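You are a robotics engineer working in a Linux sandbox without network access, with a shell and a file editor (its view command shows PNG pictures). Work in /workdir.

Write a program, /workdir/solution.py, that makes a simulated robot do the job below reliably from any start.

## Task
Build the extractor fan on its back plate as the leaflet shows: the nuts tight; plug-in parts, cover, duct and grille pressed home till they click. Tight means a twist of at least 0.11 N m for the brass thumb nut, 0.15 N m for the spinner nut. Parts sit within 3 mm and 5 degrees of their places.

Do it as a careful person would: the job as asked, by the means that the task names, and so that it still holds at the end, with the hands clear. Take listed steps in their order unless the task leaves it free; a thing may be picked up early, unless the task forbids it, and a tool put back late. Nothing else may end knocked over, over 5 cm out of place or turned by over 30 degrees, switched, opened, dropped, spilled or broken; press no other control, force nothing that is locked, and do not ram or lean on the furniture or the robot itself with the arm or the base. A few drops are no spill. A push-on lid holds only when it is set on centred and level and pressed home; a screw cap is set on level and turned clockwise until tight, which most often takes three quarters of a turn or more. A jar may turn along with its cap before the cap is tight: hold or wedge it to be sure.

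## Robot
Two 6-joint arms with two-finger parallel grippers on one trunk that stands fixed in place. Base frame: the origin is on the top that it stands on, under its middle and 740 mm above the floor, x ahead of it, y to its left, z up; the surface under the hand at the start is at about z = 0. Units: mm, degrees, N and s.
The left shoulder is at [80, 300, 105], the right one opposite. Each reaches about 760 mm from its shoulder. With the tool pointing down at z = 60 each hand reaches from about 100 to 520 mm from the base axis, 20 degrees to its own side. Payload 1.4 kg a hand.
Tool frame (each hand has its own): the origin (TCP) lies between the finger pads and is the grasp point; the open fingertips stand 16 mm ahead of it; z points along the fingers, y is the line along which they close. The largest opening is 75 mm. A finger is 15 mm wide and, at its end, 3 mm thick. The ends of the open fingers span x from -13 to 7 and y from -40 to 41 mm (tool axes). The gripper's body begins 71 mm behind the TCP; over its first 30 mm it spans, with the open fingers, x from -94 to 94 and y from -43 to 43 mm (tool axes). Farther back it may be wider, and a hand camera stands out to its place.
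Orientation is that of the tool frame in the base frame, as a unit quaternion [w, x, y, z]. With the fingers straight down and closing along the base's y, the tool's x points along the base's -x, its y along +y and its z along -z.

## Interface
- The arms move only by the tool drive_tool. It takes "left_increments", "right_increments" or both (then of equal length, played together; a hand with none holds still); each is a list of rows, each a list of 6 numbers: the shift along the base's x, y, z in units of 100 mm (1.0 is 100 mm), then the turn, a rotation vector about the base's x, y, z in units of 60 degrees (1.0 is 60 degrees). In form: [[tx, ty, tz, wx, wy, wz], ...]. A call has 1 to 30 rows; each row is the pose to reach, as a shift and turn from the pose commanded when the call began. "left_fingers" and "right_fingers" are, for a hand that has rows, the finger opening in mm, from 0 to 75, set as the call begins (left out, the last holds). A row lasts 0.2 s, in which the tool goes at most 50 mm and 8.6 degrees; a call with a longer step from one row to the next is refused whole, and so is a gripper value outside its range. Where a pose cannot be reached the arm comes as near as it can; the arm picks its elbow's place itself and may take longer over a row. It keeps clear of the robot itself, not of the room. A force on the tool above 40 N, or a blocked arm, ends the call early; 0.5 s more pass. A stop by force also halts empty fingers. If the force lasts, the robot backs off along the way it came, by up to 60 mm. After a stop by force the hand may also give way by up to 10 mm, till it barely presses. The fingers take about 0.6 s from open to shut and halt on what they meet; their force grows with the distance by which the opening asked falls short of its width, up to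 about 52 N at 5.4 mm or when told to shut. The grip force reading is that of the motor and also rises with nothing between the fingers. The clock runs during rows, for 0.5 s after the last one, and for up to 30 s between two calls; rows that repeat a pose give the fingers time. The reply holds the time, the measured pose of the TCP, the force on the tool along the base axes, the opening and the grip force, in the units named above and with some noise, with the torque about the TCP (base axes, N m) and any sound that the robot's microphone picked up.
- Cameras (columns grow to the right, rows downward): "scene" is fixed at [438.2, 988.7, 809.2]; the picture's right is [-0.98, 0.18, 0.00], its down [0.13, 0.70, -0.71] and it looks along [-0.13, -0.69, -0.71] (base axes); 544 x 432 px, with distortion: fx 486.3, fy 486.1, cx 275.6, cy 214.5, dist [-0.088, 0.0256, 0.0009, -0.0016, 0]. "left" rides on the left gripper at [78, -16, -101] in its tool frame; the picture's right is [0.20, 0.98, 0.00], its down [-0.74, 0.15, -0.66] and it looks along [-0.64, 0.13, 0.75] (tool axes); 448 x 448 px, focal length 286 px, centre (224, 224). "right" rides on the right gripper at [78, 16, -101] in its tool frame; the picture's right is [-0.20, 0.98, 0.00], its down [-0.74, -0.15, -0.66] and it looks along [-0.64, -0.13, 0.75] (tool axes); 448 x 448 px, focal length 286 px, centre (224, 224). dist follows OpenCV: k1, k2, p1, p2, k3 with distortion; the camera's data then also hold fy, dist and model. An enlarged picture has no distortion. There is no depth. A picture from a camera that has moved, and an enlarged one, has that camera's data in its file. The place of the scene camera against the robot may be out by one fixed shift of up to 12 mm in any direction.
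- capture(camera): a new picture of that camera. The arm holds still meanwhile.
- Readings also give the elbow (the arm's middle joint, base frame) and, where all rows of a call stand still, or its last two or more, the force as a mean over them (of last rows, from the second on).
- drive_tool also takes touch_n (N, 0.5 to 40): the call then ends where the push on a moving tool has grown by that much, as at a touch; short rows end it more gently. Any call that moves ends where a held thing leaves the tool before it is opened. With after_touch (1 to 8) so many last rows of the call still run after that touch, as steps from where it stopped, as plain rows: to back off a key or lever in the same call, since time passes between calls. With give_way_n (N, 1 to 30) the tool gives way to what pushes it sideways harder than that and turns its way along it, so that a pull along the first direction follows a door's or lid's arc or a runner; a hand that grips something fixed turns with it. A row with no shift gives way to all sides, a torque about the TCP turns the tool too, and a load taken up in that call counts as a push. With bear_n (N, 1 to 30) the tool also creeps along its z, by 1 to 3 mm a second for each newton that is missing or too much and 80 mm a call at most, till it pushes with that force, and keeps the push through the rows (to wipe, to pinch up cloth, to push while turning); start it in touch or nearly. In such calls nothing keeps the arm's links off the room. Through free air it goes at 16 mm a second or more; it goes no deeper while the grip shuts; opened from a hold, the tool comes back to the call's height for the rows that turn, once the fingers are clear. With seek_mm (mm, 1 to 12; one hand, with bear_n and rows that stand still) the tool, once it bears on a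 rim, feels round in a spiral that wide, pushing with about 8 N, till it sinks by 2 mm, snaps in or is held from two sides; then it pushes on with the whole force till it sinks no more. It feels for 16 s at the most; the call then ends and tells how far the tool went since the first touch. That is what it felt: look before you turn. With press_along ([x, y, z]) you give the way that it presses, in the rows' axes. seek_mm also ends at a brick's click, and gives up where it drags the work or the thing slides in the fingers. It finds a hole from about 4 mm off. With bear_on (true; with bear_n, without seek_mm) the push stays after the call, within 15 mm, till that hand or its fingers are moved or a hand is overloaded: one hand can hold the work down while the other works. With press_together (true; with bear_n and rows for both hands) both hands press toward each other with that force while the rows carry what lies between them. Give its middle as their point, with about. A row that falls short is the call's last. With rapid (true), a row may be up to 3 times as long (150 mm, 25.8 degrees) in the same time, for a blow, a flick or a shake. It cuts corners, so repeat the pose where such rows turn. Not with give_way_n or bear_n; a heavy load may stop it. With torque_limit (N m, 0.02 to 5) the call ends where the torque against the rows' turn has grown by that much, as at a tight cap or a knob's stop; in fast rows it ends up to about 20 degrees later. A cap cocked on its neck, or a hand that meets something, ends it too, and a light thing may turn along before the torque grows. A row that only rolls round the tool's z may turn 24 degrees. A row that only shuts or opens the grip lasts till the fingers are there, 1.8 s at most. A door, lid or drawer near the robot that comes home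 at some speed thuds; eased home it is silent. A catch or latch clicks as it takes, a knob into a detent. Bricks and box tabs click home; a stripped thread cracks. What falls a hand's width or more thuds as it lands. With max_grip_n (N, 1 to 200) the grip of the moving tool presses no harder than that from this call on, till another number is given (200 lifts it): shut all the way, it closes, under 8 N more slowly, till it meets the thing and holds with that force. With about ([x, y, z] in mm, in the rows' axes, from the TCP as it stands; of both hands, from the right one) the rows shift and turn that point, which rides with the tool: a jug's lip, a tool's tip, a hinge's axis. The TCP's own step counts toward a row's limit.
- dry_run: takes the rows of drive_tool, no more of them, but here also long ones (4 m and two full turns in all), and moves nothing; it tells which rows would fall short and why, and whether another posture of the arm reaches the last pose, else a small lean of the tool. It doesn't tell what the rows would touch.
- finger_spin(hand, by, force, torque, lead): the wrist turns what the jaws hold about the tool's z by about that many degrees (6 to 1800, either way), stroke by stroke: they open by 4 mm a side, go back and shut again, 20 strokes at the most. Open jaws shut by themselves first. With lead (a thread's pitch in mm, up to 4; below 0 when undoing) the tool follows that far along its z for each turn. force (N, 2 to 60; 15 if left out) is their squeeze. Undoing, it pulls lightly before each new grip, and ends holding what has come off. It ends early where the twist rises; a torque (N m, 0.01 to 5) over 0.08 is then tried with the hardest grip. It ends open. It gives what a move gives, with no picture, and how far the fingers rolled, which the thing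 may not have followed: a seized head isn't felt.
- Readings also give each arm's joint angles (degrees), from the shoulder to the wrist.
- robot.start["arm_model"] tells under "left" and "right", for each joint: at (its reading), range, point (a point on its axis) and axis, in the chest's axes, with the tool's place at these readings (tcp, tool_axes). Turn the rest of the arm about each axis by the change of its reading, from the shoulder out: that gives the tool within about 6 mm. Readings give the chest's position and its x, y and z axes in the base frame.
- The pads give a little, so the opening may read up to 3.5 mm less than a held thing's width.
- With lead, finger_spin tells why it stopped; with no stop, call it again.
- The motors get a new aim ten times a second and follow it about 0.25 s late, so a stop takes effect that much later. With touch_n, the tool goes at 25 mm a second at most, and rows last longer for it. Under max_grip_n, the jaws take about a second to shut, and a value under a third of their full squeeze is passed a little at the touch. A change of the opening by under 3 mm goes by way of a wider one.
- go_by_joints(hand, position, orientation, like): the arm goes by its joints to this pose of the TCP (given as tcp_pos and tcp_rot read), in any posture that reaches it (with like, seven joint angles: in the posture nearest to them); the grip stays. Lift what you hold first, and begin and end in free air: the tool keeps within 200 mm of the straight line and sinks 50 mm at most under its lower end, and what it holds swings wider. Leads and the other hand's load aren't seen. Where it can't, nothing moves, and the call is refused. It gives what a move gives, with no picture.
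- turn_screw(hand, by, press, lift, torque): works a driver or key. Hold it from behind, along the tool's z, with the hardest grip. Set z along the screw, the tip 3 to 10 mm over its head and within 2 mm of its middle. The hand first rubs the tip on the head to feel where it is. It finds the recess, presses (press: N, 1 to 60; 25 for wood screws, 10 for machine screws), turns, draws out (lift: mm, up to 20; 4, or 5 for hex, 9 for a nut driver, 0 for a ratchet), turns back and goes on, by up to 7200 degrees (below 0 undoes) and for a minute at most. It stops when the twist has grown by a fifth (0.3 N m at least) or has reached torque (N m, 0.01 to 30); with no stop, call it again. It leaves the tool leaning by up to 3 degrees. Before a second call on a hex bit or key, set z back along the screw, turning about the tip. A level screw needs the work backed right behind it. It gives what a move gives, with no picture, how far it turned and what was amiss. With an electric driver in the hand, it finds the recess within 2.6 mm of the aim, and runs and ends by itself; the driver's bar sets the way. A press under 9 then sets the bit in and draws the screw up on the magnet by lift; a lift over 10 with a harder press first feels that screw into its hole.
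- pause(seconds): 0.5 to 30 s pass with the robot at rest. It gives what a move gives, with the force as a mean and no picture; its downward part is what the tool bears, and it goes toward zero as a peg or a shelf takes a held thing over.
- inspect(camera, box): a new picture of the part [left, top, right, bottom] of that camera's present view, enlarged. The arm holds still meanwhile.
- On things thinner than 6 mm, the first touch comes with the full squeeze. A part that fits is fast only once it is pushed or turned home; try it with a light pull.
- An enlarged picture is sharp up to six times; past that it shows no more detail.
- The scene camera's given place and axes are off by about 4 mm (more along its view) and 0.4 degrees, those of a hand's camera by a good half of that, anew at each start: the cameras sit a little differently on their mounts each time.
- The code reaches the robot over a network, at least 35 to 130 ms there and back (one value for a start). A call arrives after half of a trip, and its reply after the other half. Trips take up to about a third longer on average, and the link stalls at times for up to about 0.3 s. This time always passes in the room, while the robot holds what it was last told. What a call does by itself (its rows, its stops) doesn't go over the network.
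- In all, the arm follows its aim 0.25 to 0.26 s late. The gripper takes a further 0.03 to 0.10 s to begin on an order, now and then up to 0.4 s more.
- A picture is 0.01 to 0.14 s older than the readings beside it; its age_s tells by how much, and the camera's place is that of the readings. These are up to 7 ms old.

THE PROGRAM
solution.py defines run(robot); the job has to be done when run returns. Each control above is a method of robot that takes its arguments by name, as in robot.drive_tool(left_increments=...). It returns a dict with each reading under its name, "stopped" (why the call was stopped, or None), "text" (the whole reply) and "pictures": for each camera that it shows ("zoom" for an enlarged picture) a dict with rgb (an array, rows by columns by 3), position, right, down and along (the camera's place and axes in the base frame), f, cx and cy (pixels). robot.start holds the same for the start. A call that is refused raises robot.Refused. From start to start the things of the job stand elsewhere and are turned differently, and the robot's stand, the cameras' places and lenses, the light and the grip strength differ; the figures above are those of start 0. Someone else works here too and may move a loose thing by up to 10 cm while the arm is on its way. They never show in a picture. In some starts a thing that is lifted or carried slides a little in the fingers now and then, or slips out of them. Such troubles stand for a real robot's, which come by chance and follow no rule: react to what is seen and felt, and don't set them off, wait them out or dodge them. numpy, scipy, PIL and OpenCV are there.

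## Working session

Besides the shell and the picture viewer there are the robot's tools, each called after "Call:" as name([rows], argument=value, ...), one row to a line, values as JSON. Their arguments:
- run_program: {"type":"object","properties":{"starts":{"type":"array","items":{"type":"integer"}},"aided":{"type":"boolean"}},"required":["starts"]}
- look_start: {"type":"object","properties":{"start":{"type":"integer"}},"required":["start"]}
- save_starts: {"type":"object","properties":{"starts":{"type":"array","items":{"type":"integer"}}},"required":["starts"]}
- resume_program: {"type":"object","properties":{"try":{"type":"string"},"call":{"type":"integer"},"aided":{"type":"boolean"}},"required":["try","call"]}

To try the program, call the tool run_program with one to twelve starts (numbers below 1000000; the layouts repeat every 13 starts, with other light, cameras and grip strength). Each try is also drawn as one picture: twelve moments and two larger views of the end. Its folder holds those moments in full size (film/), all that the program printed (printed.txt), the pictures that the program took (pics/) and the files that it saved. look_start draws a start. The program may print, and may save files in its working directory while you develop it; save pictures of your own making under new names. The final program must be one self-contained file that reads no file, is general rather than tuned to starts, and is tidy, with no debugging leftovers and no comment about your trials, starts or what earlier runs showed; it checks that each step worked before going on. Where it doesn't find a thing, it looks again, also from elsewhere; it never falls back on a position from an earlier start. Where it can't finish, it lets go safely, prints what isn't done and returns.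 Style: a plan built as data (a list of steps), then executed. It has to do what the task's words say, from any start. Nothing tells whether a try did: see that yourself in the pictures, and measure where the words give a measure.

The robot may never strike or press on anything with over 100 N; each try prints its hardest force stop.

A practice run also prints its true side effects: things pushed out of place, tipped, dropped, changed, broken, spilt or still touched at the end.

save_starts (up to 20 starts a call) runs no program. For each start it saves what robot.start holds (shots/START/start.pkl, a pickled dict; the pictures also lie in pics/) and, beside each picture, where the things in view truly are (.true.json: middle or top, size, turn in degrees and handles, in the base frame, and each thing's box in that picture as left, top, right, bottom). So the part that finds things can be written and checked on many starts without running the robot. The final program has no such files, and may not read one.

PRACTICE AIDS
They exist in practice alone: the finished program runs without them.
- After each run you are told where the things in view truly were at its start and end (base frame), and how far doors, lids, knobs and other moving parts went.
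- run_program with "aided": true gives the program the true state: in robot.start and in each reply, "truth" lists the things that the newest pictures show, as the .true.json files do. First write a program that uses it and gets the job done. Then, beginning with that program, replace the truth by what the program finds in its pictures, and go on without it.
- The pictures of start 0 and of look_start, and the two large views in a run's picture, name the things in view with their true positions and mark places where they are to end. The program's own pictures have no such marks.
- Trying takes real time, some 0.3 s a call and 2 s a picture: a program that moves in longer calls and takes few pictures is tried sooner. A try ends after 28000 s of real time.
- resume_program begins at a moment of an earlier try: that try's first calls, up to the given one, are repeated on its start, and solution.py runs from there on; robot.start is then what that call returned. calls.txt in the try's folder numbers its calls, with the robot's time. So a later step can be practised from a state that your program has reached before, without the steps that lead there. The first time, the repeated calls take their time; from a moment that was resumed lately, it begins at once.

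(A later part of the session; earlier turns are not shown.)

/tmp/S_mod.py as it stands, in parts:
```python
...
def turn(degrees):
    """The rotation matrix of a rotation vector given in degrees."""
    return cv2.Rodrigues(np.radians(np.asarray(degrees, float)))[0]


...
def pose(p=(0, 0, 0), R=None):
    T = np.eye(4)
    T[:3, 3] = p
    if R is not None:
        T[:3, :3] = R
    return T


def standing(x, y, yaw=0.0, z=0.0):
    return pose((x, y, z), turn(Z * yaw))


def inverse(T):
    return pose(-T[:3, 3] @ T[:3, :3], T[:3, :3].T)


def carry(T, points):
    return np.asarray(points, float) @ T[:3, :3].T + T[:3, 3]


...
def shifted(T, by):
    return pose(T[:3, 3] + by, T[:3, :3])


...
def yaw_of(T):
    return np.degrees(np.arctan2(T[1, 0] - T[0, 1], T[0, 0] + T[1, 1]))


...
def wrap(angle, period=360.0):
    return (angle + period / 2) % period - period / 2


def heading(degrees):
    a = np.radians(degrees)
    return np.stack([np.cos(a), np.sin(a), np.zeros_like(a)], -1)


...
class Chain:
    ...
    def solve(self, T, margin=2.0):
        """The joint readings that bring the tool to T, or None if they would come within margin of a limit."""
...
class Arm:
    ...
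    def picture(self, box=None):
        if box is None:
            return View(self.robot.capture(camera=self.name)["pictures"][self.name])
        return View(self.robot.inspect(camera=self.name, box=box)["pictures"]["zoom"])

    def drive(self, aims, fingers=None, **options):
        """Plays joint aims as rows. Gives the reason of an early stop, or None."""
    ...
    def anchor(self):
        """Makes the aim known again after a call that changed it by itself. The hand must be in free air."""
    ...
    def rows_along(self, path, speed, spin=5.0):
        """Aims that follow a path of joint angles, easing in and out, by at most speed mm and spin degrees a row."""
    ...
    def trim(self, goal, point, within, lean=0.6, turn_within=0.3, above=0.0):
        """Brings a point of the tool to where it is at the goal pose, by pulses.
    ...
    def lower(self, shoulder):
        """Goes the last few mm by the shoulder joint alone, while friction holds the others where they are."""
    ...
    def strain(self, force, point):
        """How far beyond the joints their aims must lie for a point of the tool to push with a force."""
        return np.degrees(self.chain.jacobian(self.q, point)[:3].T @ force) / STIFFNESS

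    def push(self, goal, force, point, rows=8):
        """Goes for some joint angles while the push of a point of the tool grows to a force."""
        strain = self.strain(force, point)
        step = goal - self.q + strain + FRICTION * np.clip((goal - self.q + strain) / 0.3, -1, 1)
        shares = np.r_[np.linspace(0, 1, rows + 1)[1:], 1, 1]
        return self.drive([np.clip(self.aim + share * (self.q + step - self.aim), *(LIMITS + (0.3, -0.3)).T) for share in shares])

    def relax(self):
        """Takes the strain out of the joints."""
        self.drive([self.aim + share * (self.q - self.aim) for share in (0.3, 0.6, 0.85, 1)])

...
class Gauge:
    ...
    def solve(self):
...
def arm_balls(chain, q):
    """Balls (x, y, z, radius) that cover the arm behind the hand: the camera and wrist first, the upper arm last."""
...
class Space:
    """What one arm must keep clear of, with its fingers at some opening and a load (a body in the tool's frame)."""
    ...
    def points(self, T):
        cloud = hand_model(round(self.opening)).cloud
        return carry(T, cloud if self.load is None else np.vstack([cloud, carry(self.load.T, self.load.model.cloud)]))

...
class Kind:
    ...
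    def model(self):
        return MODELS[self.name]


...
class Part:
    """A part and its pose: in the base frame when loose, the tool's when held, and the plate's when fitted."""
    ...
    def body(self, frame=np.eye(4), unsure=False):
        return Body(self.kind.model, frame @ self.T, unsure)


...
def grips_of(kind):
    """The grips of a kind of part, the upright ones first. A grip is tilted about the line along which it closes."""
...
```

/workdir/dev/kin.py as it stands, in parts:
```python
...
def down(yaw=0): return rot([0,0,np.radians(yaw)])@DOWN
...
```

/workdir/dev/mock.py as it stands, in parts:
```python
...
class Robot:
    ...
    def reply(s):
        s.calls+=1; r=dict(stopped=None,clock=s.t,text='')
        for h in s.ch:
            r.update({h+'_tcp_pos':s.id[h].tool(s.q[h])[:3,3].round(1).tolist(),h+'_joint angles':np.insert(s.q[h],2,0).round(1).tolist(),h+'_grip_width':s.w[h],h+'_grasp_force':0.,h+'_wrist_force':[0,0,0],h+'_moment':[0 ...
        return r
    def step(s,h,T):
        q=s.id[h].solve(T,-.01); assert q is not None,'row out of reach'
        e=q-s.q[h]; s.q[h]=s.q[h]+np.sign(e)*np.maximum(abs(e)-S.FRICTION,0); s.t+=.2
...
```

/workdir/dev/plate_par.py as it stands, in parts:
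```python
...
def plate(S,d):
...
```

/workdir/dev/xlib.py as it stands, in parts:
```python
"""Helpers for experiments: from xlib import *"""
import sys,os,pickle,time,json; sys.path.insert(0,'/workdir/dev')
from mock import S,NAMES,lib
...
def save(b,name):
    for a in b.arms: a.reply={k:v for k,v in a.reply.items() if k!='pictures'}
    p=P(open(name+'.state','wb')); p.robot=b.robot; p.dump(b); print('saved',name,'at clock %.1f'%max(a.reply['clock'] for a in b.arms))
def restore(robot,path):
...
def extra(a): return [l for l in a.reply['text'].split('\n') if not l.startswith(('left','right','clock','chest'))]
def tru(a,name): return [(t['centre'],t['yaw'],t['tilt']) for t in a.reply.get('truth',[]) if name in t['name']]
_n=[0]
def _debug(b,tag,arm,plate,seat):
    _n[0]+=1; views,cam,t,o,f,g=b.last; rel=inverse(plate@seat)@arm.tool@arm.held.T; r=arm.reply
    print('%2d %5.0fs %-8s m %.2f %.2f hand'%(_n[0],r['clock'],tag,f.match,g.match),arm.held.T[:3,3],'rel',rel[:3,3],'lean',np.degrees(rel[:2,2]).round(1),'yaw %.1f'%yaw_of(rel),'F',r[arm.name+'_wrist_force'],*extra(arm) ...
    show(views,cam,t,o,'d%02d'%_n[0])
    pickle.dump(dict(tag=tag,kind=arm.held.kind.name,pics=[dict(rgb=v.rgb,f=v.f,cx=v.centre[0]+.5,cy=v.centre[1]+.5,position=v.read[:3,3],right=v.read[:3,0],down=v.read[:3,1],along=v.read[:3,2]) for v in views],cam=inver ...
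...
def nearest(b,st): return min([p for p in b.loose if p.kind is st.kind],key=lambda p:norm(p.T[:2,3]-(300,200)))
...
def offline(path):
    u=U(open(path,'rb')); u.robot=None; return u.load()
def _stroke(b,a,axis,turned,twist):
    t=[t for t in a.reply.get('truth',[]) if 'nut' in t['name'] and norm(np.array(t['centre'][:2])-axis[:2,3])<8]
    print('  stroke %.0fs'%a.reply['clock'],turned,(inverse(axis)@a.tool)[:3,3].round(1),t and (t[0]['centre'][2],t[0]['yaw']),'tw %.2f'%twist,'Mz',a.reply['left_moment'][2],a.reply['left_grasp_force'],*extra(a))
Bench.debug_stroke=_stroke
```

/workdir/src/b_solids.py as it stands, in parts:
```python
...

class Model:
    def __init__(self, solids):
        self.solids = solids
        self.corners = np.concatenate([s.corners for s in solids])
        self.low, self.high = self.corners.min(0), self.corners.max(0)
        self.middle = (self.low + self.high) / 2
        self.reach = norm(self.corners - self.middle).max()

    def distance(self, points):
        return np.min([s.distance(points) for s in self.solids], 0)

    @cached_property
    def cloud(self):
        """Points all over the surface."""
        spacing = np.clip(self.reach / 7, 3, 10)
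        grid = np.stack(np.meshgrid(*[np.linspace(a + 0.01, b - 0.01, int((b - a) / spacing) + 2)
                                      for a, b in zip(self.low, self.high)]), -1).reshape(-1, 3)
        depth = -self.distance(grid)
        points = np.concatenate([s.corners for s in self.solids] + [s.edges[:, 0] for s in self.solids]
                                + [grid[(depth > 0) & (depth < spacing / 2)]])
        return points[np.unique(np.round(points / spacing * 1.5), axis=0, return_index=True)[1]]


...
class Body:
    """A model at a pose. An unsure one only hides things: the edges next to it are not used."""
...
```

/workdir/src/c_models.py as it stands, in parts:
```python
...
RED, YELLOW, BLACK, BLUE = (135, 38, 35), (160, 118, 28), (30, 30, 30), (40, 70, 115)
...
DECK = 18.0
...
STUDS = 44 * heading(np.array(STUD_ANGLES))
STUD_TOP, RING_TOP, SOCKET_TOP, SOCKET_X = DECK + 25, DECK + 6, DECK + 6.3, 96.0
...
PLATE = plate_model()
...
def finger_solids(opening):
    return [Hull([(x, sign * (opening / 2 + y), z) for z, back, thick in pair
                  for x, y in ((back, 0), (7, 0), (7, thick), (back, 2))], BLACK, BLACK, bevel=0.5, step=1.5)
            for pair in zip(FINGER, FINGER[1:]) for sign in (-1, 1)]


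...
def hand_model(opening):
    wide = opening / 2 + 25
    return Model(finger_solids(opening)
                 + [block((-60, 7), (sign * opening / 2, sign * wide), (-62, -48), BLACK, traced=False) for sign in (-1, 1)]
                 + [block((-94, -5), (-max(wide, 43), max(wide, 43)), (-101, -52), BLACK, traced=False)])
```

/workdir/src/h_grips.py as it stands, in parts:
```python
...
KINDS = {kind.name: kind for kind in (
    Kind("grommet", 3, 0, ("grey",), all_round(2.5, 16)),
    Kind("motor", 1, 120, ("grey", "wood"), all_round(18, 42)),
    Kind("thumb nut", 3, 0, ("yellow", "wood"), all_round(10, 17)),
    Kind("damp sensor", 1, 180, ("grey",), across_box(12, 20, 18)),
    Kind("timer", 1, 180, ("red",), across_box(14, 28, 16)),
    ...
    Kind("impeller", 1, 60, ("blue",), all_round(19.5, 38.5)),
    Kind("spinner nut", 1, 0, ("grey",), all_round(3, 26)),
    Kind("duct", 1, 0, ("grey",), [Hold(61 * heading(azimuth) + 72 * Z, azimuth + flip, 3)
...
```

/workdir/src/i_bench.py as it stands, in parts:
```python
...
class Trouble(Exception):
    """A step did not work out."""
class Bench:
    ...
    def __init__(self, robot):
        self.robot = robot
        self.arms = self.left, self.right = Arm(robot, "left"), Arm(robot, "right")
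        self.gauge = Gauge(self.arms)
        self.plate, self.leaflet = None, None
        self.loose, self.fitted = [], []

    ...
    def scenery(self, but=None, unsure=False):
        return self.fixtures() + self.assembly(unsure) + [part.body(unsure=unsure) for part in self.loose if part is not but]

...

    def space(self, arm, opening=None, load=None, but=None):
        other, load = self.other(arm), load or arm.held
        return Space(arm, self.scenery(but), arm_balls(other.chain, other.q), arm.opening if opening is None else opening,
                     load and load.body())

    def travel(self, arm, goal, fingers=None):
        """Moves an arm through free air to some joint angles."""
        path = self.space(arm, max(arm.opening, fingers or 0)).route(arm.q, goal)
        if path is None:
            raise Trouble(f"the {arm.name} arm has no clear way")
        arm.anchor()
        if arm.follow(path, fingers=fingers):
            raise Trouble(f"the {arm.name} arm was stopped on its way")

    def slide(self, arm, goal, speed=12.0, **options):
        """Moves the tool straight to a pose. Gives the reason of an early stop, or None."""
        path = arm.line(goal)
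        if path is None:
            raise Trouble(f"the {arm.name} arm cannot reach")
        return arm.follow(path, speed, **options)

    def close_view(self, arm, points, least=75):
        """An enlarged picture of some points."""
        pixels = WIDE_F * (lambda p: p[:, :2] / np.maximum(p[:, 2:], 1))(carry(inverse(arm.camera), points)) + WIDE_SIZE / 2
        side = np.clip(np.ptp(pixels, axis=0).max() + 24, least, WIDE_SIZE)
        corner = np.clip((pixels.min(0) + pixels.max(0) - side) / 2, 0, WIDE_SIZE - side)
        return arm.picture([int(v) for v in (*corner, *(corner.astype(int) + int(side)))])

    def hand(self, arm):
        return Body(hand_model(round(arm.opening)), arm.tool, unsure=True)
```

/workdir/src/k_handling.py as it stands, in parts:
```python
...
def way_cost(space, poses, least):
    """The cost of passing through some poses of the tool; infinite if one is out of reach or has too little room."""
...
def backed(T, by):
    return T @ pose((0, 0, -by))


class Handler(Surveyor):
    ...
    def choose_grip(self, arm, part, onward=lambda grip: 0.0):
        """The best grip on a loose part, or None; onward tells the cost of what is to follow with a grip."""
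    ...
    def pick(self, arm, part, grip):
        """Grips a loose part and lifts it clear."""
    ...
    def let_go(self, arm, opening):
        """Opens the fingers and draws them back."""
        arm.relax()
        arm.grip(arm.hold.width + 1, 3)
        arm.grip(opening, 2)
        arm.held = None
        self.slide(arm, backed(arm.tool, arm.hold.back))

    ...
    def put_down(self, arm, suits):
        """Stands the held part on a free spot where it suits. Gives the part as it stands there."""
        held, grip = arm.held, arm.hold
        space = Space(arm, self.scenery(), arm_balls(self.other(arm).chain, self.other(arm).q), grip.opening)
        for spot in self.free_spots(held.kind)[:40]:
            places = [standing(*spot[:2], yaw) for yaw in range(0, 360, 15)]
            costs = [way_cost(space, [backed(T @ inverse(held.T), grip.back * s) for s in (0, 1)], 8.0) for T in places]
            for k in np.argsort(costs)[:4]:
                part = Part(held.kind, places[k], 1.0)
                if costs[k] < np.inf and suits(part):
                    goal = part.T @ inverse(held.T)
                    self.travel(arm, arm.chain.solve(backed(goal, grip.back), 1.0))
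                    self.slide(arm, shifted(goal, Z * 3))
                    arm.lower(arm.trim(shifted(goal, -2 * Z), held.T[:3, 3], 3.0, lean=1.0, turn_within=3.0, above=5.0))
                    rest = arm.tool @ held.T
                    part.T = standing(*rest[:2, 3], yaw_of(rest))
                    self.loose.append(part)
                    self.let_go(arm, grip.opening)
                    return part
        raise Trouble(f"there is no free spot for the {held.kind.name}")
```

View /workdir/runs/025_start4/d02.png

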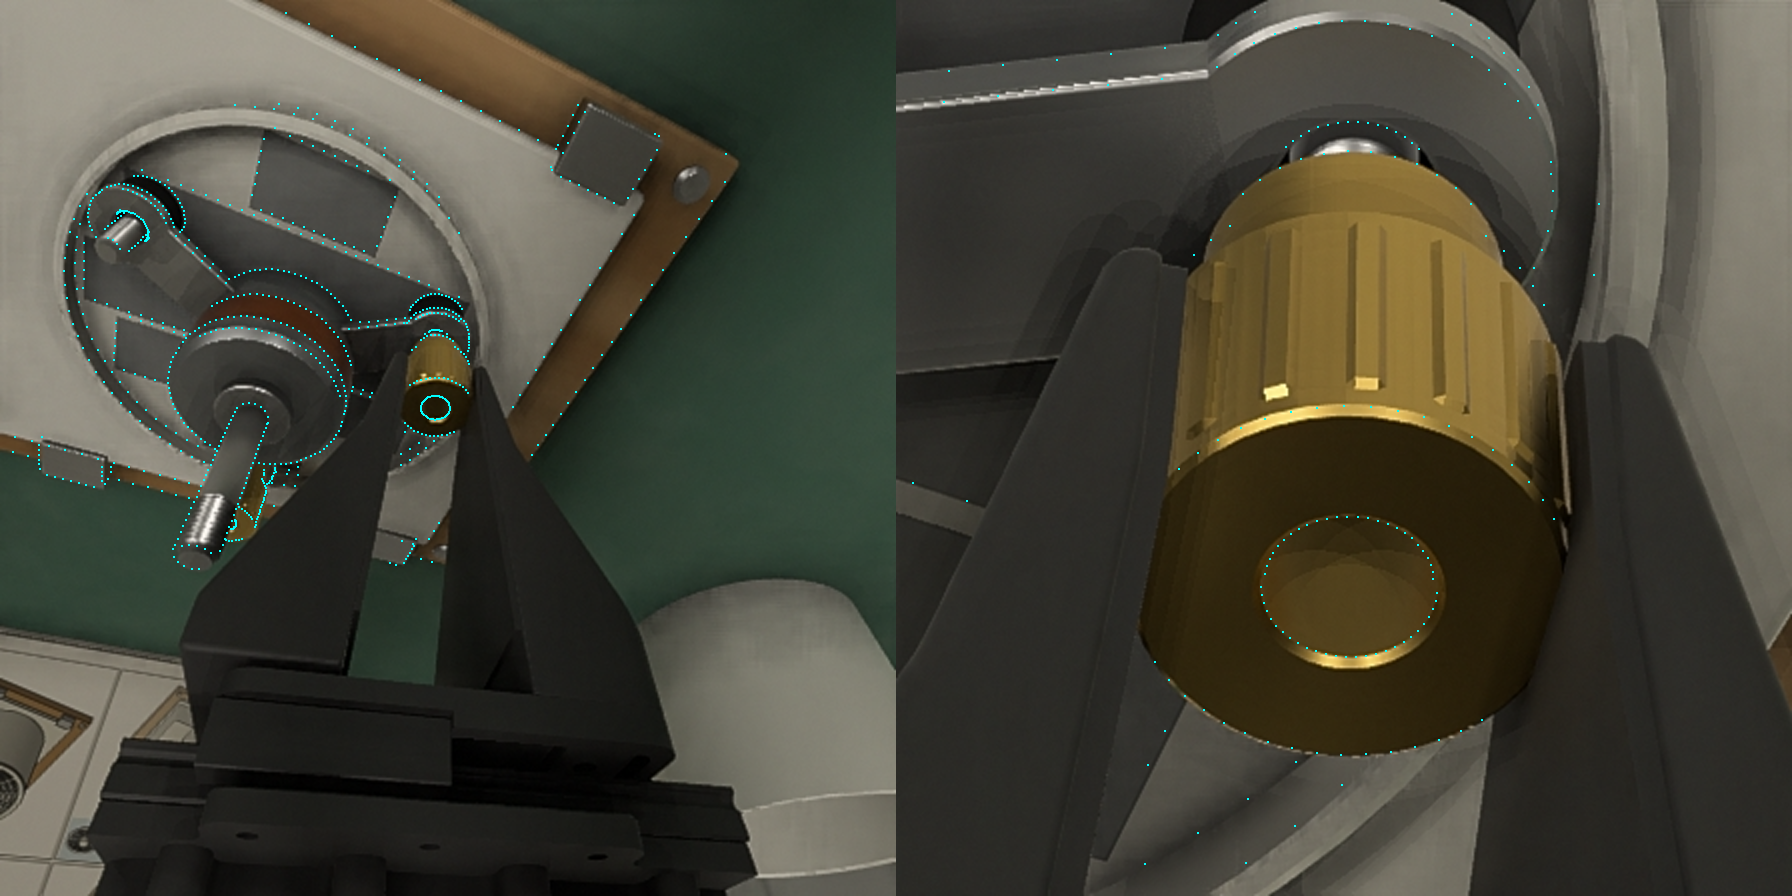

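```bash
cd /workdir && python - <<'E'
s=open('src/c_models.py').read()
s=s.replace("for x, y in ((back, 0), (7, 0), (7, thick), (back, 2))], BLACK, BLACK, bevel=0.5, step=1.5)","for x in (back, 7) for y in (0, thick)], BLACK, BLACK, bevel=0.5, step=1.5)")
s=s.replace("BLACK, traced=False)])\n","BLACK, traced=False)], fine=4)\n")
open('src/c_models.py','w').write(s)
s=open('src/b_solids.py').read()
s=s.replace('''class Model:
    def __init__(self, solids):
        self.solids = solids
''','''class Model:
    """Some solids. The edges of the first few, as many as `fine` tells, are sampled closely."""

    def __init__(self, solids, fine=0):
        self.solids, self.fine = solids, fine
''')
s=s.replace("        return points[np.unique(np.round(points / spacing * 1.5), axis=0, return_index=True)[1]]\n","        sparse = points[np.unique(np.round(points / spacing * 1.5), axis=0, return_index=True)[1]]\n        return np.concatenate([sparse] + [s.edges[::2, 0] for s in self.solids[:self.fine]])\n")
open('src/b_solids.py','w').write(s)
E
cat > src/l_fitting.py <<'E'


# ---------------------------------------------------------------------------------------------- fitting

@dataclass(eq=False)
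class Step:
    """One part to fit.

    It comes straight down from `start` mm over its seat, and meets its guide at `entry` mm. The guide belongs to
    the plate, or to the fitted part `onto`. Then it is laid, pressed with some N, or screwed to some N m.
    """
    name: str
    at: tuple
    start: float
    entry: float
    finish: str
    effort: float = 0.0
    onto: str = None

    @property
    def kind(self):
        return KINDS[self.name]

    @property
    def seat(self):
        return pose(self.at)


PITCH, THREAD = 1.0, 6.0


def facing(yaw):
    """The turn of a tool that points straight down."""
    return turn(Z * yaw) @ DOWN


class Fitter(Handler):
    """Brings held parts home on the plate."""

    def stroke_range(self, axis, height, opening):
        """The longest range of yaw, from its counter-clockwise end, through which the hand can turn about an axis."""
        space = self.space(self.left, opening, loaded=False)
        yaws = np.arange(0, 360, 3)
        free = [way_cost(space, [axis @ pose(Z * (height + h), facing(yaw)) for h in (-1, THREAD)], 2.5) < np.inf
                for yaw in yaws]
        lengths = [next(n for n in range(len(yaws)) if not free[k - n]) for k in range(len(yaws))]
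        first = yaws[np.argmax(lengths)]
        return first, first - 3 * (max(lengths) - 1)

    def seating(self, step):
        """A function that gives, for a grip, the least cost of fitting the part with it and the part's pose for that."""
        known = {}
        if step.finish == "screw":
            upright = grips_of(step.kind)[0]
            first, last = self.stroke_range(self.plate @ step.seat, upright.T[2, 3], upright.width + 9)

        def cost_of(T, grip):
            key = (T[:3].round(1) + 0.0).tobytes()
            if key not in known:
                poses = [shifted(self.plate @ T, Z * h) for h in (0, step.entry, step.start)]
                known[key] = way_cost(self.space(self.left, grip.width + 8, loaded=False),
                                      poses + [backed(poses[0], grip.back)], 1.5)
            return known[key]

        @lru_cache(None)
        def best(grip):
            seats = [step.seat @ standing(0, 0, yaw) for yaw in np.arange(0, 360, step.kind.period or 12)]
            if step.finish == "screw":
                seats = [seat for seat in seats if grip.tilt == 0
                         and (first - yaw_of(seat @ grip.T @ pose(R=DOWN))) % 360 < first - last]
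            return min(((cost_of(seat @ grip.T, grip), seat) for seat in seats), key=lambda option: option[0],
                       default=(np.inf, None))

        return best

    def fetch(self, step, part):
        """Gets a part into the left hand, by way of a free spot if need be. Gives the pose that it is to have."""
        seating = self.seating(step)

        def direct(part):
            grip = self.choose_grip(self.left, part, lambda grip: seating(grip)[0])
            return grip if grip and abs(grip.tilt) <= 31 else None

        grip = direct(part)
        if grip is None:
            grips = [(self.choose_grip(arm, part), arm) for arm in self.arms]
            grips = sorted(((grip, arm) for grip, arm in grips if grip), key=lambda option: option[0].cost)
            if not grips:
                raise Trouble(f"no hand can grip the {step.name}")
            grip, arm = grips[0]
            self.park(self.other(arm))
            self.pick(arm, part, grip)
            part = self.put_down(arm, direct)
            self.park(self.right)
            grip = direct(part)
        self.pick(self.left, part, grip)
        return seating(grip)[1]

    def park(self, arm):
        azimuth = 10 * arm.chain.side
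        q = arm.chain.solve(pose(arm.chain.base + 200 * heading(azimuth) + 165 * Z, turn(Z * azimuth) @ turn(-8 * Y) @ DOWN))
        if abs(q - arm.q).max() > 5:
            self.travel(arm, q)

    def sight(self, step, seat):
        """Fits the work and the held part to new pictures. Gives the seat's pose as the left hand sees it now."""
        arm = self.left
        camera, tool, held = arm.camera, arm.tool, arm.held
        corners = carry(tool @ held.T, held.kind.model.corners)
        entry = seat @ pose(Z * step.entry)
        views = [arm.picture(), self.close_view(arm, np.vstack([corners, carry(entry, held.kind.model.corners * (1, 1, 0))]))]
        around = [self.hand(arm)] + [part.body(unsure=True) for part in self.loose]
        hiding = around + [held.body(tool, unsure=True)]
        found = fit(views, camera, [Body(PLATE, self.work)], hiding + [part.body(self.work, True) for part in self.fitted],
                    entry, [3, 3, 3, 0.7, 0.7, 0.7], [3, 2, 1.2, 0.8])
        self.work, seat = found.move @ self.work, found.move @ seat
        for guide in (part for part in self.fitted if part.kind.name == step.onto):
            rest = [Body(PLATE, self.work)] + [part.body(self.work) for part in self.fitted if part is not guide]
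            play = fit(views, camera, [guide.body(self.work)], hiding + rest, seat, [0.7, 0.7, 0.2, 0.3, 0.3, 0.5], [2, 1.2, 0.8])
            guide.T, seat = inverse(self.work) @ play.move @ self.work @ guide.T, play.move @ seat
        work = [Body(PLATE, self.work)] + [part.body(self.work) for part in self.fitted]
        grip = fit(views[1:], camera, [held.body(tool)], around + work, tool @ pose(held.T[:3, 3]), [2, 1.5, 1.5, 0.7, 1.5, 1.5],
                   [2.5, 1.5, 1, 0.6])
        held.T = inverse(tool) @ grip.move @ tool @ held.T
        self.last = (views, camera, work + [held.body(tool)], around, found, grip)
        return seat

    def over(self, seat, height):
        """The tool's pose at which the held part stands at a height over a seat; a round part may keep its turn."""
        held = self.left.held
        yaw = 0 if held.kind.period else yaw_of(inverse(seat) @ self.left.tool @ held.T)
        return seat @ standing(0, 0, yaw, height) @ inverse(held.T)

    def height(self, seat):
        return (inverse(seat) @ self.left.tool @ self.left.held.T)[2, 3]

    def bear_down(self, seat, height, force):
        """Pushes the held part toward a height over its seat."""
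        arm = self.left
        goal = arm.chain.solve(self.over(seat, height), -1.0)
        if goal is None or arm.push(goal, -force * Z, arm.held.T[:3, 3], 4 + int(abs(self.height(seat) - height) / 4)):
            raise Trouble(f"the {arm.held.kind.name} cannot be pushed down")

    def enter(self, step, seat):
        """Sets the held part into its guide. Gives the seat's pose as the hand sees it there."""
        arm, self.work, seat = self.left, self.plate, self.plate @ seat
        self.travel(arm, arm.chain.solve(shifted(seat, Z * step.start) @ inverse(arm.held.T), 0.5))
        seat = self.sight(step, seat)
        self.debug('start', seat)
        for attempt in range(5):
            self.slide(arm, self.over(seat, step.entry + 5), 8.0)
            for _ in range(2):
                seat = self.sight(step, seat)
                shoulder = arm.trim(self.over(seat, step.entry), arm.held.T[:3, 3], 0.25, above=4.0)
            arm.lower(shoulder + 1.3)
            seat = self.sight(step, seat)
            self.debug('lowered', seat)
            self.bear_down(seat, max(0, step.entry - 6), 3)
            seat = self.sight(step, seat)
            self.debug('pushed', seat)
            if self.height(seat) < step.entry - 2.5:
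                return seat
            arm.relax()
        raise Trouble(f"the {step.name} does not go in")

    def lay(self, step, seat):
        self.bear_down(seat, 0, 3)
        seat = self.sight(step, seat)
        self.debug('laid', seat)

    def screw(self, step, axis):
        """Turns the held nut down, stroke by stroke, with a grip so light that the fingers slip once it is tight."""
        arm, opening = self.left, self.left.hold.width + 9
        here = inverse(axis) @ arm.tool
        lowest = here[2, 3] - self.height(axis)
        first, last = self.stroke_range(axis, lowest, opening)
        start = first - wrap(first - yaw_of(here @ pose(R=DOWN)) - 150) - 150
        print('range', first, last, start)

        def stroke(start, end, gripping):
            height = lowest + max(0, THREAD - PITCH * turned / 360)
            path = [arm.chain.solve(axis @ pose(Z * height, facing(yaw)), 0)
                    for yaw in np.linspace(start, end, int(abs(end - start) / 4) + 2)]
            if gripping:
                rows = [q + arm.strain(-1.5 * Z, np.zeros(3)) for q in arm.rows_along(path, 50, 7.4)]
                stopped = arm.drive([path[0]] * 4 + rows + rows[-1:], 0, max_grip_n=squeeze)
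            else:
                stopped = arm.drive([path[0]] * 3 + arm.rows_along(path, 50, 11) + path[-1:], opening, rapid=True)
            if stopped:
                raise Trouble(f"the hand was stopped while turning the {step.name}")

        turned, squeeze = 0, 25
        while turned < 360 * (THREAD / PITCH + 5):
            turned += start - last
            stroke(start, last, gripping=True)
            twist = (STIFFNESS * (abs(arm.aim - arm.q) - FRICTION))[5] / 1000
            self.debug_stroke(arm, axis, turned, twist)
            if twist > 1.8 * step.effort:
                return
            if turned > 360 * (THREAD / PITCH + 0.7):
                squeeze = min(squeeze + 6, 45)
            stroke(last, first, gripping=False)
            start = first
        raise Trouble(f"the {step.name} does not get tight")


PLAN = ([Step("grommet", stud + DECK * Z, 35, 25, "lay") for stud in STUDS]
        + [Step("motor", (0, 0, DECK + 2), 33, 15, "lay")]
        + [Step("thumb nut", stud + (DECK + 13) * Z, 24, 12, "screw", 0.11) for stud in STUDS]
        + [Step(name, (SOCKET_X, y, DECK), 18, 6.3, "press", 15)
           for name, y in (("damp sensor", -40), ("timer", 0), ("capacitor", 40))]
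        + [Step("cover", (SOCKET_X, 0, DECK), 42, 4.6, "press", 15),
           Step("impeller", (0, 0, DECK + 37), 52, 43, "lay", onto="motor"),
           Step("spinner nut", (0, 0, DECK + 67), 22, 13, "screw", 0.15, onto="motor"),
           Step("duct", (0, 0, DECK), 96, 6, "press", 15),
           Step("grille", (0, 0, DECK + 84.2), 18, 7.8, "press", 15, onto="duct")])
E
python - <<'E'
s=open('/workdir/src/i_bench.py').read()
old=s[s.index('    def space('):s.index('    def travel(')]
new='''    def space(self, arm, opening=None, but=None, loaded=True):
        other = self.other(arm)
        return Space(arm, self.scenery(but), arm_balls(other.chain, other.q), arm.opening if opening is None else opening,
                     arm.held.body() if loaded and arm.held else None)

'''
s=s.replace(old,new).replace("        self.plate, self.leaflet = None, None\n","        self.plate = self.work = self.leaflet = None\n")
open('/workdir/src/i_bench.py','w').write(s)
s=open('/workdir/src/k_handling.py').read()
s=s.replace("space = Space(arm, self.scenery(), arm_balls(self.other(arm).chain, self.other(arm).q), grip.opening)","space = self.space(arm, grip.opening, loaded=False)")
open('/workdir/src/k_handling.py','w').write(s)
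s=open('/workdir/dev/xlib.py').read()
s=s.replace("def _debug(b,tag,arm,plate,seat):\n","def _debug(b,tag,seat):\n    arm=b.left; plate=b.work; seat=inverse(plate)@seat\n")
open('/workdir/dev/xlib.py','w').write(s)
E
cat > solution.py <<'E'
import sys; sys.path.insert(0,'/workdir/dev')
from xlib import *
def run(robot):
    b=restore(robot,'/workdir/runs/023_start4/snug.state'); L,R=b.arms; st=PLAN[4]; L.aim_known=False; L.anchor()
    b.let_go(L,27); b.fitted.append(Part(st.kind,st.seat))
    for n,st in list(enumerate(PLAN))[5:8]:
        seat=b.fetch(st,nearest(b,st)); print(st.name,'clock',L.reply['clock'],'w',L.opening); save(b,f'held{n}')
        S1=b.enter(st,seat)
        if n==7: break
        b.screw(st,S1)
        b.let_go(L,L.hold.width+9); b.fitted.append(Part(st.kind,seat)); save(b,f'done{n}')
    save(b,'in7')
    for f in (5,8,11,14,18,22,26):
        b.bear_down(S1,0,f); S1=b.sight(st,S1); b.debug('f%d'%f,S1)
        if extra(L): break
    print(tru(L,'sensor'))
    b.let_go(L,L.hold.width+8); b.fitted.append(Part(st.kind,seat)); save(b,f'done{n}'); L.picture()
E
cat > dev/t18.py <<'E'
import sys; sys.path.insert(0,'/workdir/dev')
from xlib import *
b=offline('/workdir/runs/023_start4/snug.state'); L,R=b.arms; L.held=None
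for P in ((380,220,-90),(424,99,-135),(425,170,-135),(400,150,-115),(400,150,-85)):
    b.plate=standing(*P); b.loose=[]; b.fitted=[Part(s.kind,s.seat) for s in PLAN[:4]]
    t=time.time(); print(P,[np.subtract(*b.stroke_range(b.plate@s.seat,22,26)) for s in PLAN[4:7]],time.time()-t,end=' ')
    b.fitted=[Part(s.kind,s.seat) for s in PLAN[:12]]; print(b.stroke_range(b.plate@PLAN[12].seat,19,35))
E
python dev/t18.py
```

```text
(380, 220, -90) [np.int64(144), np.int64(66), np.int64(93)] 1.183279275894165 (np.int64(0), np.int64(3))
(424, 99, -135) [np.int64(33), np.int64(96), np.int64(57)] 1.005073070526123 (np.int64(0), np.int64(3))
(425, 170, -135) [np.int64(144), np.int64(105), np.int64(48)] 1.1334078311920166 (np.int64(0), np.int64(3))
(400, 150, -115) [np.int64(144), np.int64(81), np.int64(75)] 1.1349496841430664 (np.int64(0), np.int64(3))
(400, 150, -85) [np.int64(144), np.int64(48), np.int64(105)] 1.1776347160339355 (np.int64(0), np.int64(3))
```

```bash
cd /workdir && sed -i 's/for h in (-1, THREAD)\], 2.5)/for h in (0, THREAD)], 2.0)/' src/l_fitting.py && sed -i 's/all_round(10, 17)/all_round(13, 17)/; s/all_round(3, 26)/all_round(4.5, 26)/' src/h_grips.py && sed -i 's/s.seat,22,26)/s.seat,29,25)/; s/seat,19,35)/seat,20.5,35)/' dev/t18.py && python dev/t18.py; python - <<'E'
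import sys; sys.path.insert(0,'/workdir/dev')
from xlib import *
print(grips_of(KINDS['thumb nut'])[0].T[2,3], grips_of(KINDS['spinner nut'])[0].T[2,3])
E
```

```text
(380, 220, -90) [np.int64(237), np.int64(132), np.int64(159)] 1.3445141315460205 (np.int64(198), np.int64(-42))
(424, 99, -135) [np.int64(60), np.int64(162), np.int64(123)] 1.1367409229278564 (np.int64(228), np.int64(171))
(425, 170, -135) [np.int64(231), np.int64(171), np.int64(114)] 1.2509984970092773 (np.int64(237), np.int64(-3))
(400, 150, -115) [np.int64(240), np.int64(147), np.int64(141)] 1.2304480075836182 (np.int64(213), np.int64(-27))
(400, 150, -85) [np.int64(234), np.int64(114), np.int64(171)] 1.2353641986846924 (np.int64(183), np.int64(-57))
29.0 20.5
```

Call:
resume_program(try="023_start4", call=292, aided=true)

```text
start 4: the program crashed; ended at 835 s after 77 calls; force stops 0; side effects: none; picture: runs/026_start4/film.png
truly, at the start (base frame, mm): motor grommet middle [271.0, 340.0, 5.0], turned 106.0 degrees; motor grommet middle [439.0, 341.0, 5.0], turned 10.0 degrees; motor grommet middle [379.0, 416.0, 5.0], turned 18.0 degrees; fan motor middle [120.0, -8.0, 39.0], turned 154.0 degrees; impeller middle [459.0, -1.0, 15.0], turned 180.0 degrees; brass thumb nut middle [278.0, -38.0, 11.0], turned 77.0 degrees; brass thumb nut middle [280.0, -176.0, 11.0], turned 101.0 degrees; brass thumb nut middle [101.0, 134.0, 11.0], turned -10.0 degrees; spinner nut middle [345.0, -160.0, 10.0], turned 105.0 degrees; motor capacitor middle [280.0, 68.0, 16.0], turned 81.0 degrees; timer module middle [517.0, 86.0, 15.0], turned -21.0 degrees; damp sensor middle [633.0, -142.0, 13.0], turned -95.0 degrees; wiring cover middle [452.0, -134.0, 21.0], turned -93.0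 degrees; fan duct middle [488.0, 490.0, 46.0], turned -9.0 degrees; fan grille middle [219.0, 571.0, 12.0], turned 62.0 degrees; fan leaflet middle [711.0, 186.0, 133.0], turned -89.0 degrees
truly, at the end (base frame, mm): motor grommet middle [358.0, 258.0, 23.0], turned -50.0 degrees; motor grommet middle [358.0, 181.0, 23.0], turned 127.0 degrees; fan motor middle [390.0, 220.0, 59.0], turned -90.0 degrees; impeller middle [459.0, -1.0, 15.0], turned 180.0 degrees; brass thumb nut middle [358.0, 258.0, 42.0], turned 133.0 degrees; brass thumb nut middle [280.0, -176.0, 11.0], turned 101.0 degrees; brass thumb nut middle [424.0, 220.0, 42.0], turned 15.0 degrees; spinner nut middle [345.0, -160.0, 10.0], turned 105.0 degrees; motor capacitor middle [280.0, 68.0, 16.0], turned 81.0 degrees; timer module middle [517.0, 86.0, 15.0], turned -21.0 degrees; damp sensor middle [633.0, -142.0, 13.0], turned -95.0 degrees; wiring cover middle [452.0, -134.0, 21.0], turned -93.0 degrees; fan duct middle [488.0, 490.0, 46.0], turned -9.0 degrees; fan grille middle [219.0, 571.0, 12.0], turned 62.0 degrees; fan leaflet middle [711.0, 186.0, 133.0], turned -89.0 degrees
wered  m 0.95 0.74 hand [ 0.13  0.18 32.4 ] rel [0.75 0.32 6.31] lean [0. 0.] yaw -0.6 F [-0.6, -0.4, -0.6]
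 3   631s pushed   m 0.95 0.74 hand [ 0.01  0.15 32.49] rel [0.64 0.27 6.22] lean [0.2 0.1] yaw -0.6 F [0.1, 0.2, 8.4]
range 312 180 221.88170507590655
  stroke 635s 41.88170507590655 [ 0.7  1.6 39.6] (48.0, 121.0) tw 0.06 Mz 0.06 23.8
  stroke 646s 173.88170507590655 [-0.5  1.8 37.5] (47.0, -8.0) tw 0.09 Mz 0.1 21.5
  stroke 656s 305.88170507590655 [-0.7  1.5 36.8] (47.0, -132.0) tw 0.07 Mz 0.04 22.3
  stroke 667s 437.88170507590655 [-1.5  1.9 36.3] (47.0, 96.0) tw 0.13 Mz 0.05 21.3
  stroke 678s 569.8817050759066 [-0.9  1.7 36. ] (46.0, -38.0) tw 0.13 Mz 0.06 20.9
  stroke 688s 701.8817050759066 [-1.6  2.  35.9] (46.0, -172.0) tw 0.11 Mz 0.07 20.9
  stroke 699s 833.8817050759066 [-0.7  1.8 35.7] (46.0, 53.0) tw 0.08 Mz 0.06 21.2
  stroke 709s 965.8817050759066 [-1.8  1.7 34.7] (45.0, -82.0) tw 0.11 Mz 0.08 21.4
  stroke 720s 1097.8817050759067 [-1.4  1.8 34.7] (45.0, 145.0) tw 0.09 Mz 0.08 21.2
  stroke 730s 1229.8817050759067 [-1.1  1.9 34.9] (45.0, 12.0) tw 0.09 Mz 0.07 21.3
  stroke 741s 1361.8817050759067 [-1.7  2.1 33.6] (44.0, -120.0) tw 0.16 Mz 0.07 21.4
  stroke 752s 1493.8817050759067 [-1.   1.8 33.8] (44.0, 108.0) tw 0.07 Mz 0.11 21.0
  stroke 762s 1625.8817050759067 [-1.1  2.  33.6] (43.0, -23.0) tw 0.11 Mz 0.06 20.9
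  stroke 773s 1757.8817050759067 [-1.   1.6 33. ] (43.0, -154.0) tw 0.09 Mz 0.09 21.5
  stroke 784s 1889.8817050759067 [-1.1  1.8 33. ] (43.0, 76.0) tw 0.11 Mz 0.06 20.4
  stroke 794s 2021.8817050759067 [-1.7  2.  33. ] (42.0, -54.0) tw 0.14 Mz 0.1 22.1
  stroke 805s 2153.8817050759067 [-0.5  2.  32.4] (42.0, -176.0) tw 0.08 Mz 0.11 22.3
  stroke 815s 2285.8817050759067 [ 2.6  1.8 32.4] (42.0, 140.0) tw 0.18 Mz 0.11 21.4
  stroke 826s 2417.8817050759067 [ 2.4  1.6 32.3] (42.0, 139.0) tw 0.13 Mz 0.16 21.4
Traceback (most recent call last):
  File "solution.py", line 10, in run
    b.screw(st,S1)
    ~~~~~~~^^^^^^^
  File "/tmp/S_mod.py", line 1540, in screw
    stroke(start, last, gripping=True)
    ~~~~~~^^^^^^^^^^^^^^^^^^^^^^^^^^^^
  File "/tmp/S_mod.py", line 1535, in stroke
    raise Trouble(f"the hand was stopped while turning the {step.name}")
S_mod.Trouble: the hand was stopped while turning the thumb nut
```

```bash
cd /workdir && python - <<'E'
s=open('src/l_fitting.py').read()
old=s[s.index('    def screw('):s.index('\n\nPLAN = (')]
new='''    def screw(self, step, axis):
        """Turns the held nut down by brisk, lightly gripped strokes, and then tight by a slow, firmly gripped one."""
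        arm, opening = self.left, self.left.hold.width + 9
        here = inverse(axis) @ arm.tool
        lowest = here[2, 3] - self.height(axis)
        first, last = self.stroke_range(axis, lowest, opening)
        print('range', first, last)

        def stroke(end, spin, fingers, press=0.0, **options):
            """Turns the hand about the nut. Gives how far it turned clockwise, and whether the twist stopped it."""
            start = first + 30 - (first + 30 - yaw_of(inverse(axis) @ arm.tool @ pose(R=DOWN))) % 360
            height = lowest + max(0, THREAD - PITCH * turned / 360)
            path = [arm.chain.solve(axis @ pose(Z * height, facing(yaw)), -1.0)
                    for yaw in np.linspace(start, end, int(abs(end - start) / 4) + 2)]
            rows = [q + arm.strain(-press * Z, np.zeros(3)) for q in arm.rows_along(path, 50, spin)]
            stopped = arm.drive([path[0]] * 4 + rows + rows[-1:], fingers, **options)
            if stopped:
                self.debug_stroke(arm, axis, turned, (STIFFNESS * (abs(arm.aim - arm.q) - FRICTION))[5] / 1000); print(stopped)
                arm.grip(opening)
                arm.anchor()
            return (start - yaw_of(inverse(axis) @ arm.tool @ pose(R=DOWN)) + 30) % 360 - 30, bool(stopped)

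        turned, snug = 0, False
        for _ in range(90):
            if snug:
                by, tight = stroke(max(last, first - 40), 1.5, 0, 1.5, max_grip_n=200, torque_limit=2 * step.effort)
                if tight:
                    return
                snug = turned > 360 * THREAD / PITCH
            else:
                by, snug = stroke(last, 7.4, 0, 1.5, max_grip_n=25, torque_limit=0.14)
            turned += by
            self.debug_stroke(arm, axis, turned, (STIFFNESS * (abs(arm.aim - arm.q) - FRICTION))[5] / 1000)
            snug = snug or turned > 360 * (THREAD / PITCH + 0.6)
            stroke(first, 11, opening, rapid=True)
        raise Trouble(f"the {step.name} does not get tight")
'''
s=s.replace(old,new)
open('src/l_fitting.py','w').write(s)
s=open('dev/xlib.py').read()
s=s.replace("%a.reply['clock'],turned,","%a.reply['clock'],round(turned),")
open('dev/xlib.py','w').write(s)
E
```

```text
(no output)
```

Call:
resume_program(try="023_start4", call=292, aided=true)

```text
start 4: the program crashed; ended at 967 s after 147 calls; force stops 0; side effects: none; picture: runs/027_start4/film.png
truly, at the start (base frame, mm): motor grommet middle [271.0, 340.0, 5.0], turned 106.0 degrees; motor grommet middle [439.0, 341.0, 5.0], turned 10.0 degrees; motor grommet middle [379.0, 416.0, 5.0], turned 18.0 degrees; fan motor middle [120.0, -8.0, 39.0], turned 154.0 degrees; impeller middle [459.0, -1.0, 15.0], turned 180.0 degrees; brass thumb nut middle [278.0, -38.0, 11.0], turned 77.0 degrees; brass thumb nut middle [280.0, -176.0, 11.0], turned 101.0 degrees; brass thumb nut middle [101.0, 134.0, 11.0], turned -10.0 degrees; spinner nut middle [345.0, -160.0, 10.0], turned 105.0 degrees; motor capacitor middle [280.0, 68.0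, 16.0], turned 81.0 degrees; timer module middle [517.0, 86.0, 15.0], turned -21.0 degrees; damp sensor middle [633.0, -142.0, 13.0], turned -95.0 degrees; wiring cover middle [452.0, -134.0, 21.0], turned -93.0 degrees; fan duct middle [488.0, 490.0, 46.0], turned -9.0 degrees; fan grille middle [219.0, 571.0, 12.0], turned 62.0 degrees; fan leaflet middle [711.0, 186.0, 133.0], turned -89.0 degrees
truly, at the end (base frame, mm): motor grommet middle [358.0, 258.0, 23.0], turned -51.0 degrees; motor grommet middle [358.0, 182.0, 23.0], turned 126.0 degrees; fan motor middle [391.0, 220.0, 59.0], turned -90.0 degrees; impeller middle [459.0, -1.0, 15.0], turned 180.0 degrees; brass thumb nut middle [358.0, 258.0, 47.0], turned -49.0 degrees; brass thumb nut middle [358.0, 182.0, 42.0], turned 155.0 degrees; brass thumb nut middle [424.0, 220.0, 42.0], turned 16.0 degrees; spinner nut middle [345.0, -160.0, 10.0], turned 105.0 degrees; motor capacitor middle [280.0, 68.0, 16.0], turned 81.0 degrees; timer module middle [517.0, 86.0, 15.0], turned -21.0 degrees; damp sensor middle [633.0, -142.0, 13.0], turned -95.0 degrees; wiring cover middle [452.0, -134.0, 21.0], turned -93.0 degrees; fan duct middle [488.0, 490.0, 46.0], turned -9.0 degrees; fan grille middle [219.0, 571.0, 12.0], turned 62.0 degrees; fan leaflet middle [711.0, 186.0, 133.0], turned -89.0 degrees
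yaw 0.3 F [1.6, -0.7, 1.0]
 5   752s lowered  m 0.94 0.70 hand [ 0.15  0.01 30.13] rel [ 1.18 -0.1   6.72] lean [-0.6 -0.2] yaw 0.4 F [-3.0, 0.7, 0.9]
 6   755s pushed   m 0.93 0.73 hand [-0.18  0.04 30.39] rel [ 0.88 -0.05  6.45] lean [-0.2 -0.3] yaw 0.4 F [2.3, -1.1, 8.5]
range 204 45
  stroke 762s 117 [-0.6 -2.2 37.7] (48.0, 61.0) tw 0.13 Mz 0.07 23.7
  stroke 776s 275 [ 1.6 -0.1 33.9] (47.0, -98.0) tw 0.08 Mz 0.1 20.5
  stroke 790s 433 [ 0.6 -1.2 34.1] (47.0, 105.0) tw 0.05 Mz 0.08 20.7
  stroke 803s 591 [ 1.  -0.7 33. ] (46.0, -53.0) tw 0.13 Mz 0.05 20.7
  stroke 818s 750 [ 1.3 -0.3 33.1] (46.0, 150.0) tw 0.03 Mz 0.1 20.9
  stroke 833s 908 [ 1.8  0.4 32.7] (45.0, -9.0) tw 0.10 Mz 0.06 21.2
  stroke 846s 1066 [ 1.4 -0.3 32.2] (45.0, -165.0) tw 0.12 Mz 0.08 20.1
  stroke 860s 1225 [ 0.6 -0.9 31.9] (45.0, 37.0) tw 0.06 Mz 0.05 22.2
  stroke 873s 1383 [ 1.4 -0.6 31.3] (44.0, -120.0) tw 0.06 Mz 0.13 22.8
  stroke 887s 1541 [ 1.6 -0.  30.3] (44.0, 81.0) tw 0.08 Mz 0.07 21.7
  stroke 901s 1700 [ 1.1 -0.7 30.9] (43.0, -74.0) tw 0.06 Mz 0.06 21.3
  stroke 916s 1858 [ 1.5 -0.2 29.6] (43.0, 127.0) tw 0.10 Mz 0.06 21.0
  stroke 930s 2016 [ 1.2 -0.3 29.3] (42.0, -30.0) tw 0.06 Mz 0.02 22.1
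  stroke 944s 2174 [ 0.6 -1.  29.4] (42.0, 173.0) tw 0.20 Mz 0.13 20.5
  stroke 952s 2174 [-3.3 -0.2 29.3] (42.0, 155.0) tw -0.09 Mz -0.08 21.7 stopped in row 9 (left hand): the torque grew by the amount asked; the commanded pose is now the measured one
stopped in row 9 (left hand): the torque grew by the amount asked; the commanded pose is now the measured one
  stroke 954s 2196 [-3.6 -0.1 29.3] (42.0, 155.0) tw -0.07 Mz 0.0 0.0
  stroke 959s 2196 [-2.4 -0.9 28. ] (42.0, 155.0) tw -0.09 Mz 0.03 57.3 stopped in row 8 (left hand): the torque grew by the amount asked; the commanded pose is now the measured one
stopped in row 8 (left hand): the torque grew by the amount asked; the commanded pose is now the measured one
saved done6 at clock 967.1
Traceback (most recent call last):
  File "solution.py", line 7, in run
    seat=b.fetch(st,nearest(b,st)); print(st.name,'clock',L.reply['clock'],'w',L.opening); save(b,f'held{n}')
  File "/tmp/S_mod.py", line 1434, in fetch
    raise Trouble(f"no hand can grip the {step.name}")
S_mod.Trouble: no hand can grip the damp sensor
```

```bash
cd /workdir && cut -c1-200 runs/027_start4/printed.txt | head -90
```

```text
thumb nut clock 614.0 w 15.7
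saved held5 at clock 614.0
 1   620s start    m 0.95 0.59 hand [ 0.25 -0.02 27.87] rel [ 1.85  1.14 23.28] lean [-0.4 -0.1] yaw -0.6 F [1.2, -0.3, 0.2]
 2   632s lowered  m 0.95 0.72 hand [-0.03  0.13 28.2 ] rel [1.22 0.29 7.5 ] lean [-0.8 -0.1] yaw -0.5 F [-2.1, 0.5, -1.6]
 3   634s pushed   m 0.95 0.69 hand [-0.03  0.09 28.11] rel [1.05 0.56 6.62] lean [-0.4 -0. ] yaw -0.5 F [3.7, -0.7, 8.2]
range 312 180
  stroke 640s 42 [ 1.   1.4 35.3] (48.0, 122.0) tw 0.07 Mz 0.07 24.2
  stroke 653s 173 [-0.6  1.6 33. ] (47.0, -8.0) tw 0.03 Mz 0.04 21.7
  stroke 661s 173 [-0.3  0.3 33. ] (47.0, -38.0) tw -0.09 Mz -0.06 22.9 stopped in row 12 (left hand): the torque grew by the amount asked; the commanded pose is now the measured one
stopped in row 12 (left hand): the torque grew by the amount asked; the commanded pose is now the measured one
  stroke 664s 207 [-0.1  0.4 32.8] (47.0, -36.0) tw -0.07 Mz -0.01 0.0
  stroke 671s 207 [ 0.7 -1.  32. ] (47.0, -49.0) tw -0.09 Mz -0.05 57.1 stopped in row 15 (left hand): the torque grew by the amount asked; the commanded pose is now the measured one
stopped in row 15 (left hand): the torque grew by the amount asked; the commanded pose is now the measured one
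saved done5 at clock 679.1
thumb nut clock 737.3 w 14.9
saved held6 at clock 737.3
 4   742s start    m 0.92 0.59 hand [ 0.19  0.1  30.04] rel [ 0.58 -0.36 22.97] lean [-0.4  0.3] yaw 0.3 F [1.6, -0.7, 1.0]
 5   752s lowered  m 0.94 0.70 hand [ 0.15  0.01 30.13] rel [ 1.18 -0.1   6.72] lean [-0.6 -0.2] yaw 0.4 F [-3.0, 0.7, 0.9]
 6   755s pushed   m 0.93 0.73 hand [-0.18  0.04 30.39] rel [ 0.88 -0.05  6.45] lean [-0.2 -0.3] yaw 0.4 F [2.3, -1.1, 8.5]
range 204 45
  stroke 762s 117 [-0.6 -2.2 37.7] (48.0, 61.0) tw 0.13 Mz 0.07 23.7
  stroke 776s 275 [ 1.6 -0.1 33.9] (47.0, -98.0) tw 0.08 Mz 0.1 20.5
  stroke 790s 433 [ 0.6 -1.2 34.1] (47.0, 105.0) tw 0.05 Mz 0.08 20.7
  stroke 803s 591 [ 1.  -0.7 33. ] (46.0, -53.0) tw 0.13 Mz 0.05 20.7
  stroke 818s 750 [ 1.3 -0.3 33.1] (46.0, 150.0) tw 0.03 Mz 0.1 20.9
  stroke 833s 908 [ 1.8  0.4 32.7] (45.0, -9.0) tw 0.10 Mz 0.06 21.2
  stroke 846s 1066 [ 1.4 -0.3 32.2] (45.0, -165.0) tw 0.12 Mz 0.08 20.1
  stroke 860s 1225 [ 0.6 -0.9 31.9] (45.0, 37.0) tw 0.06 Mz 0.05 22.2
  stroke 873s 1383 [ 1.4 -0.6 31.3] (44.0, -120.0) tw 0.06 Mz 0.13 22.8
  stroke 887s 1541 [ 1.6 -0.  30.3] (44.0, 81.0) tw 0.08 Mz 0.07 21.7
  stroke 901s 1700 [ 1.1 -0.7 30.9] (43.0, -74.0) tw 0.06 Mz 0.06 21.3
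  stroke 916s 1858 [ 1.5 -0.2 29.6] (43.0, 127.0) tw 0.10 Mz 0.06 21.0
  stroke 930s 2016 [ 1.2 -0.3 29.3] (42.0, -30.0) tw 0.06 Mz 0.02 22.1
  stroke 944s 2174 [ 0.6 -1.  29.4] (42.0, 173.0) tw 0.20 Mz 0.13 20.5
  stroke 952s 2174 [-3.3 -0.2 29.3] (42.0, 155.0) tw -0.09 Mz -0.08 21.7 stopped in row 9 (left hand): the torque grew by the amount asked; the commanded pose is now the measured one
stopped in row 9 (left hand): the torque grew by the amount asked; the commanded pose is now the measured one
  stroke 954s 2196 [-3.6 -0.1 29.3] (42.0, 155.0) tw -0.07 Mz 0.0 0.0
  stroke 959s 2196 [-2.4 -0.9 28. ] (42.0, 155.0) tw -0.09 Mz 0.03 57.3 stopped in row 8 (left hand): the torque grew by the amount asked; the commanded pose is now the measured one
stopped in row 8 (left hand): the torque grew by the amount asked; the commanded pose is now the measured one
saved done6 at clock 967.1
Traceback (most recent call last):
  File "solution.py", line 7, in run
    seat=b.fetch(st,nearest(b,st)); print(st.name,'clock',L.reply['clock'],'w',L.opening); save(b,f'held{n}')
  File "/tmp/S_mod.py", line 1434, in fetch
    raise Trouble(f"no hand can grip the {step.name}")
S_mod.Trouble: no hand can grip the damp sensor
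```

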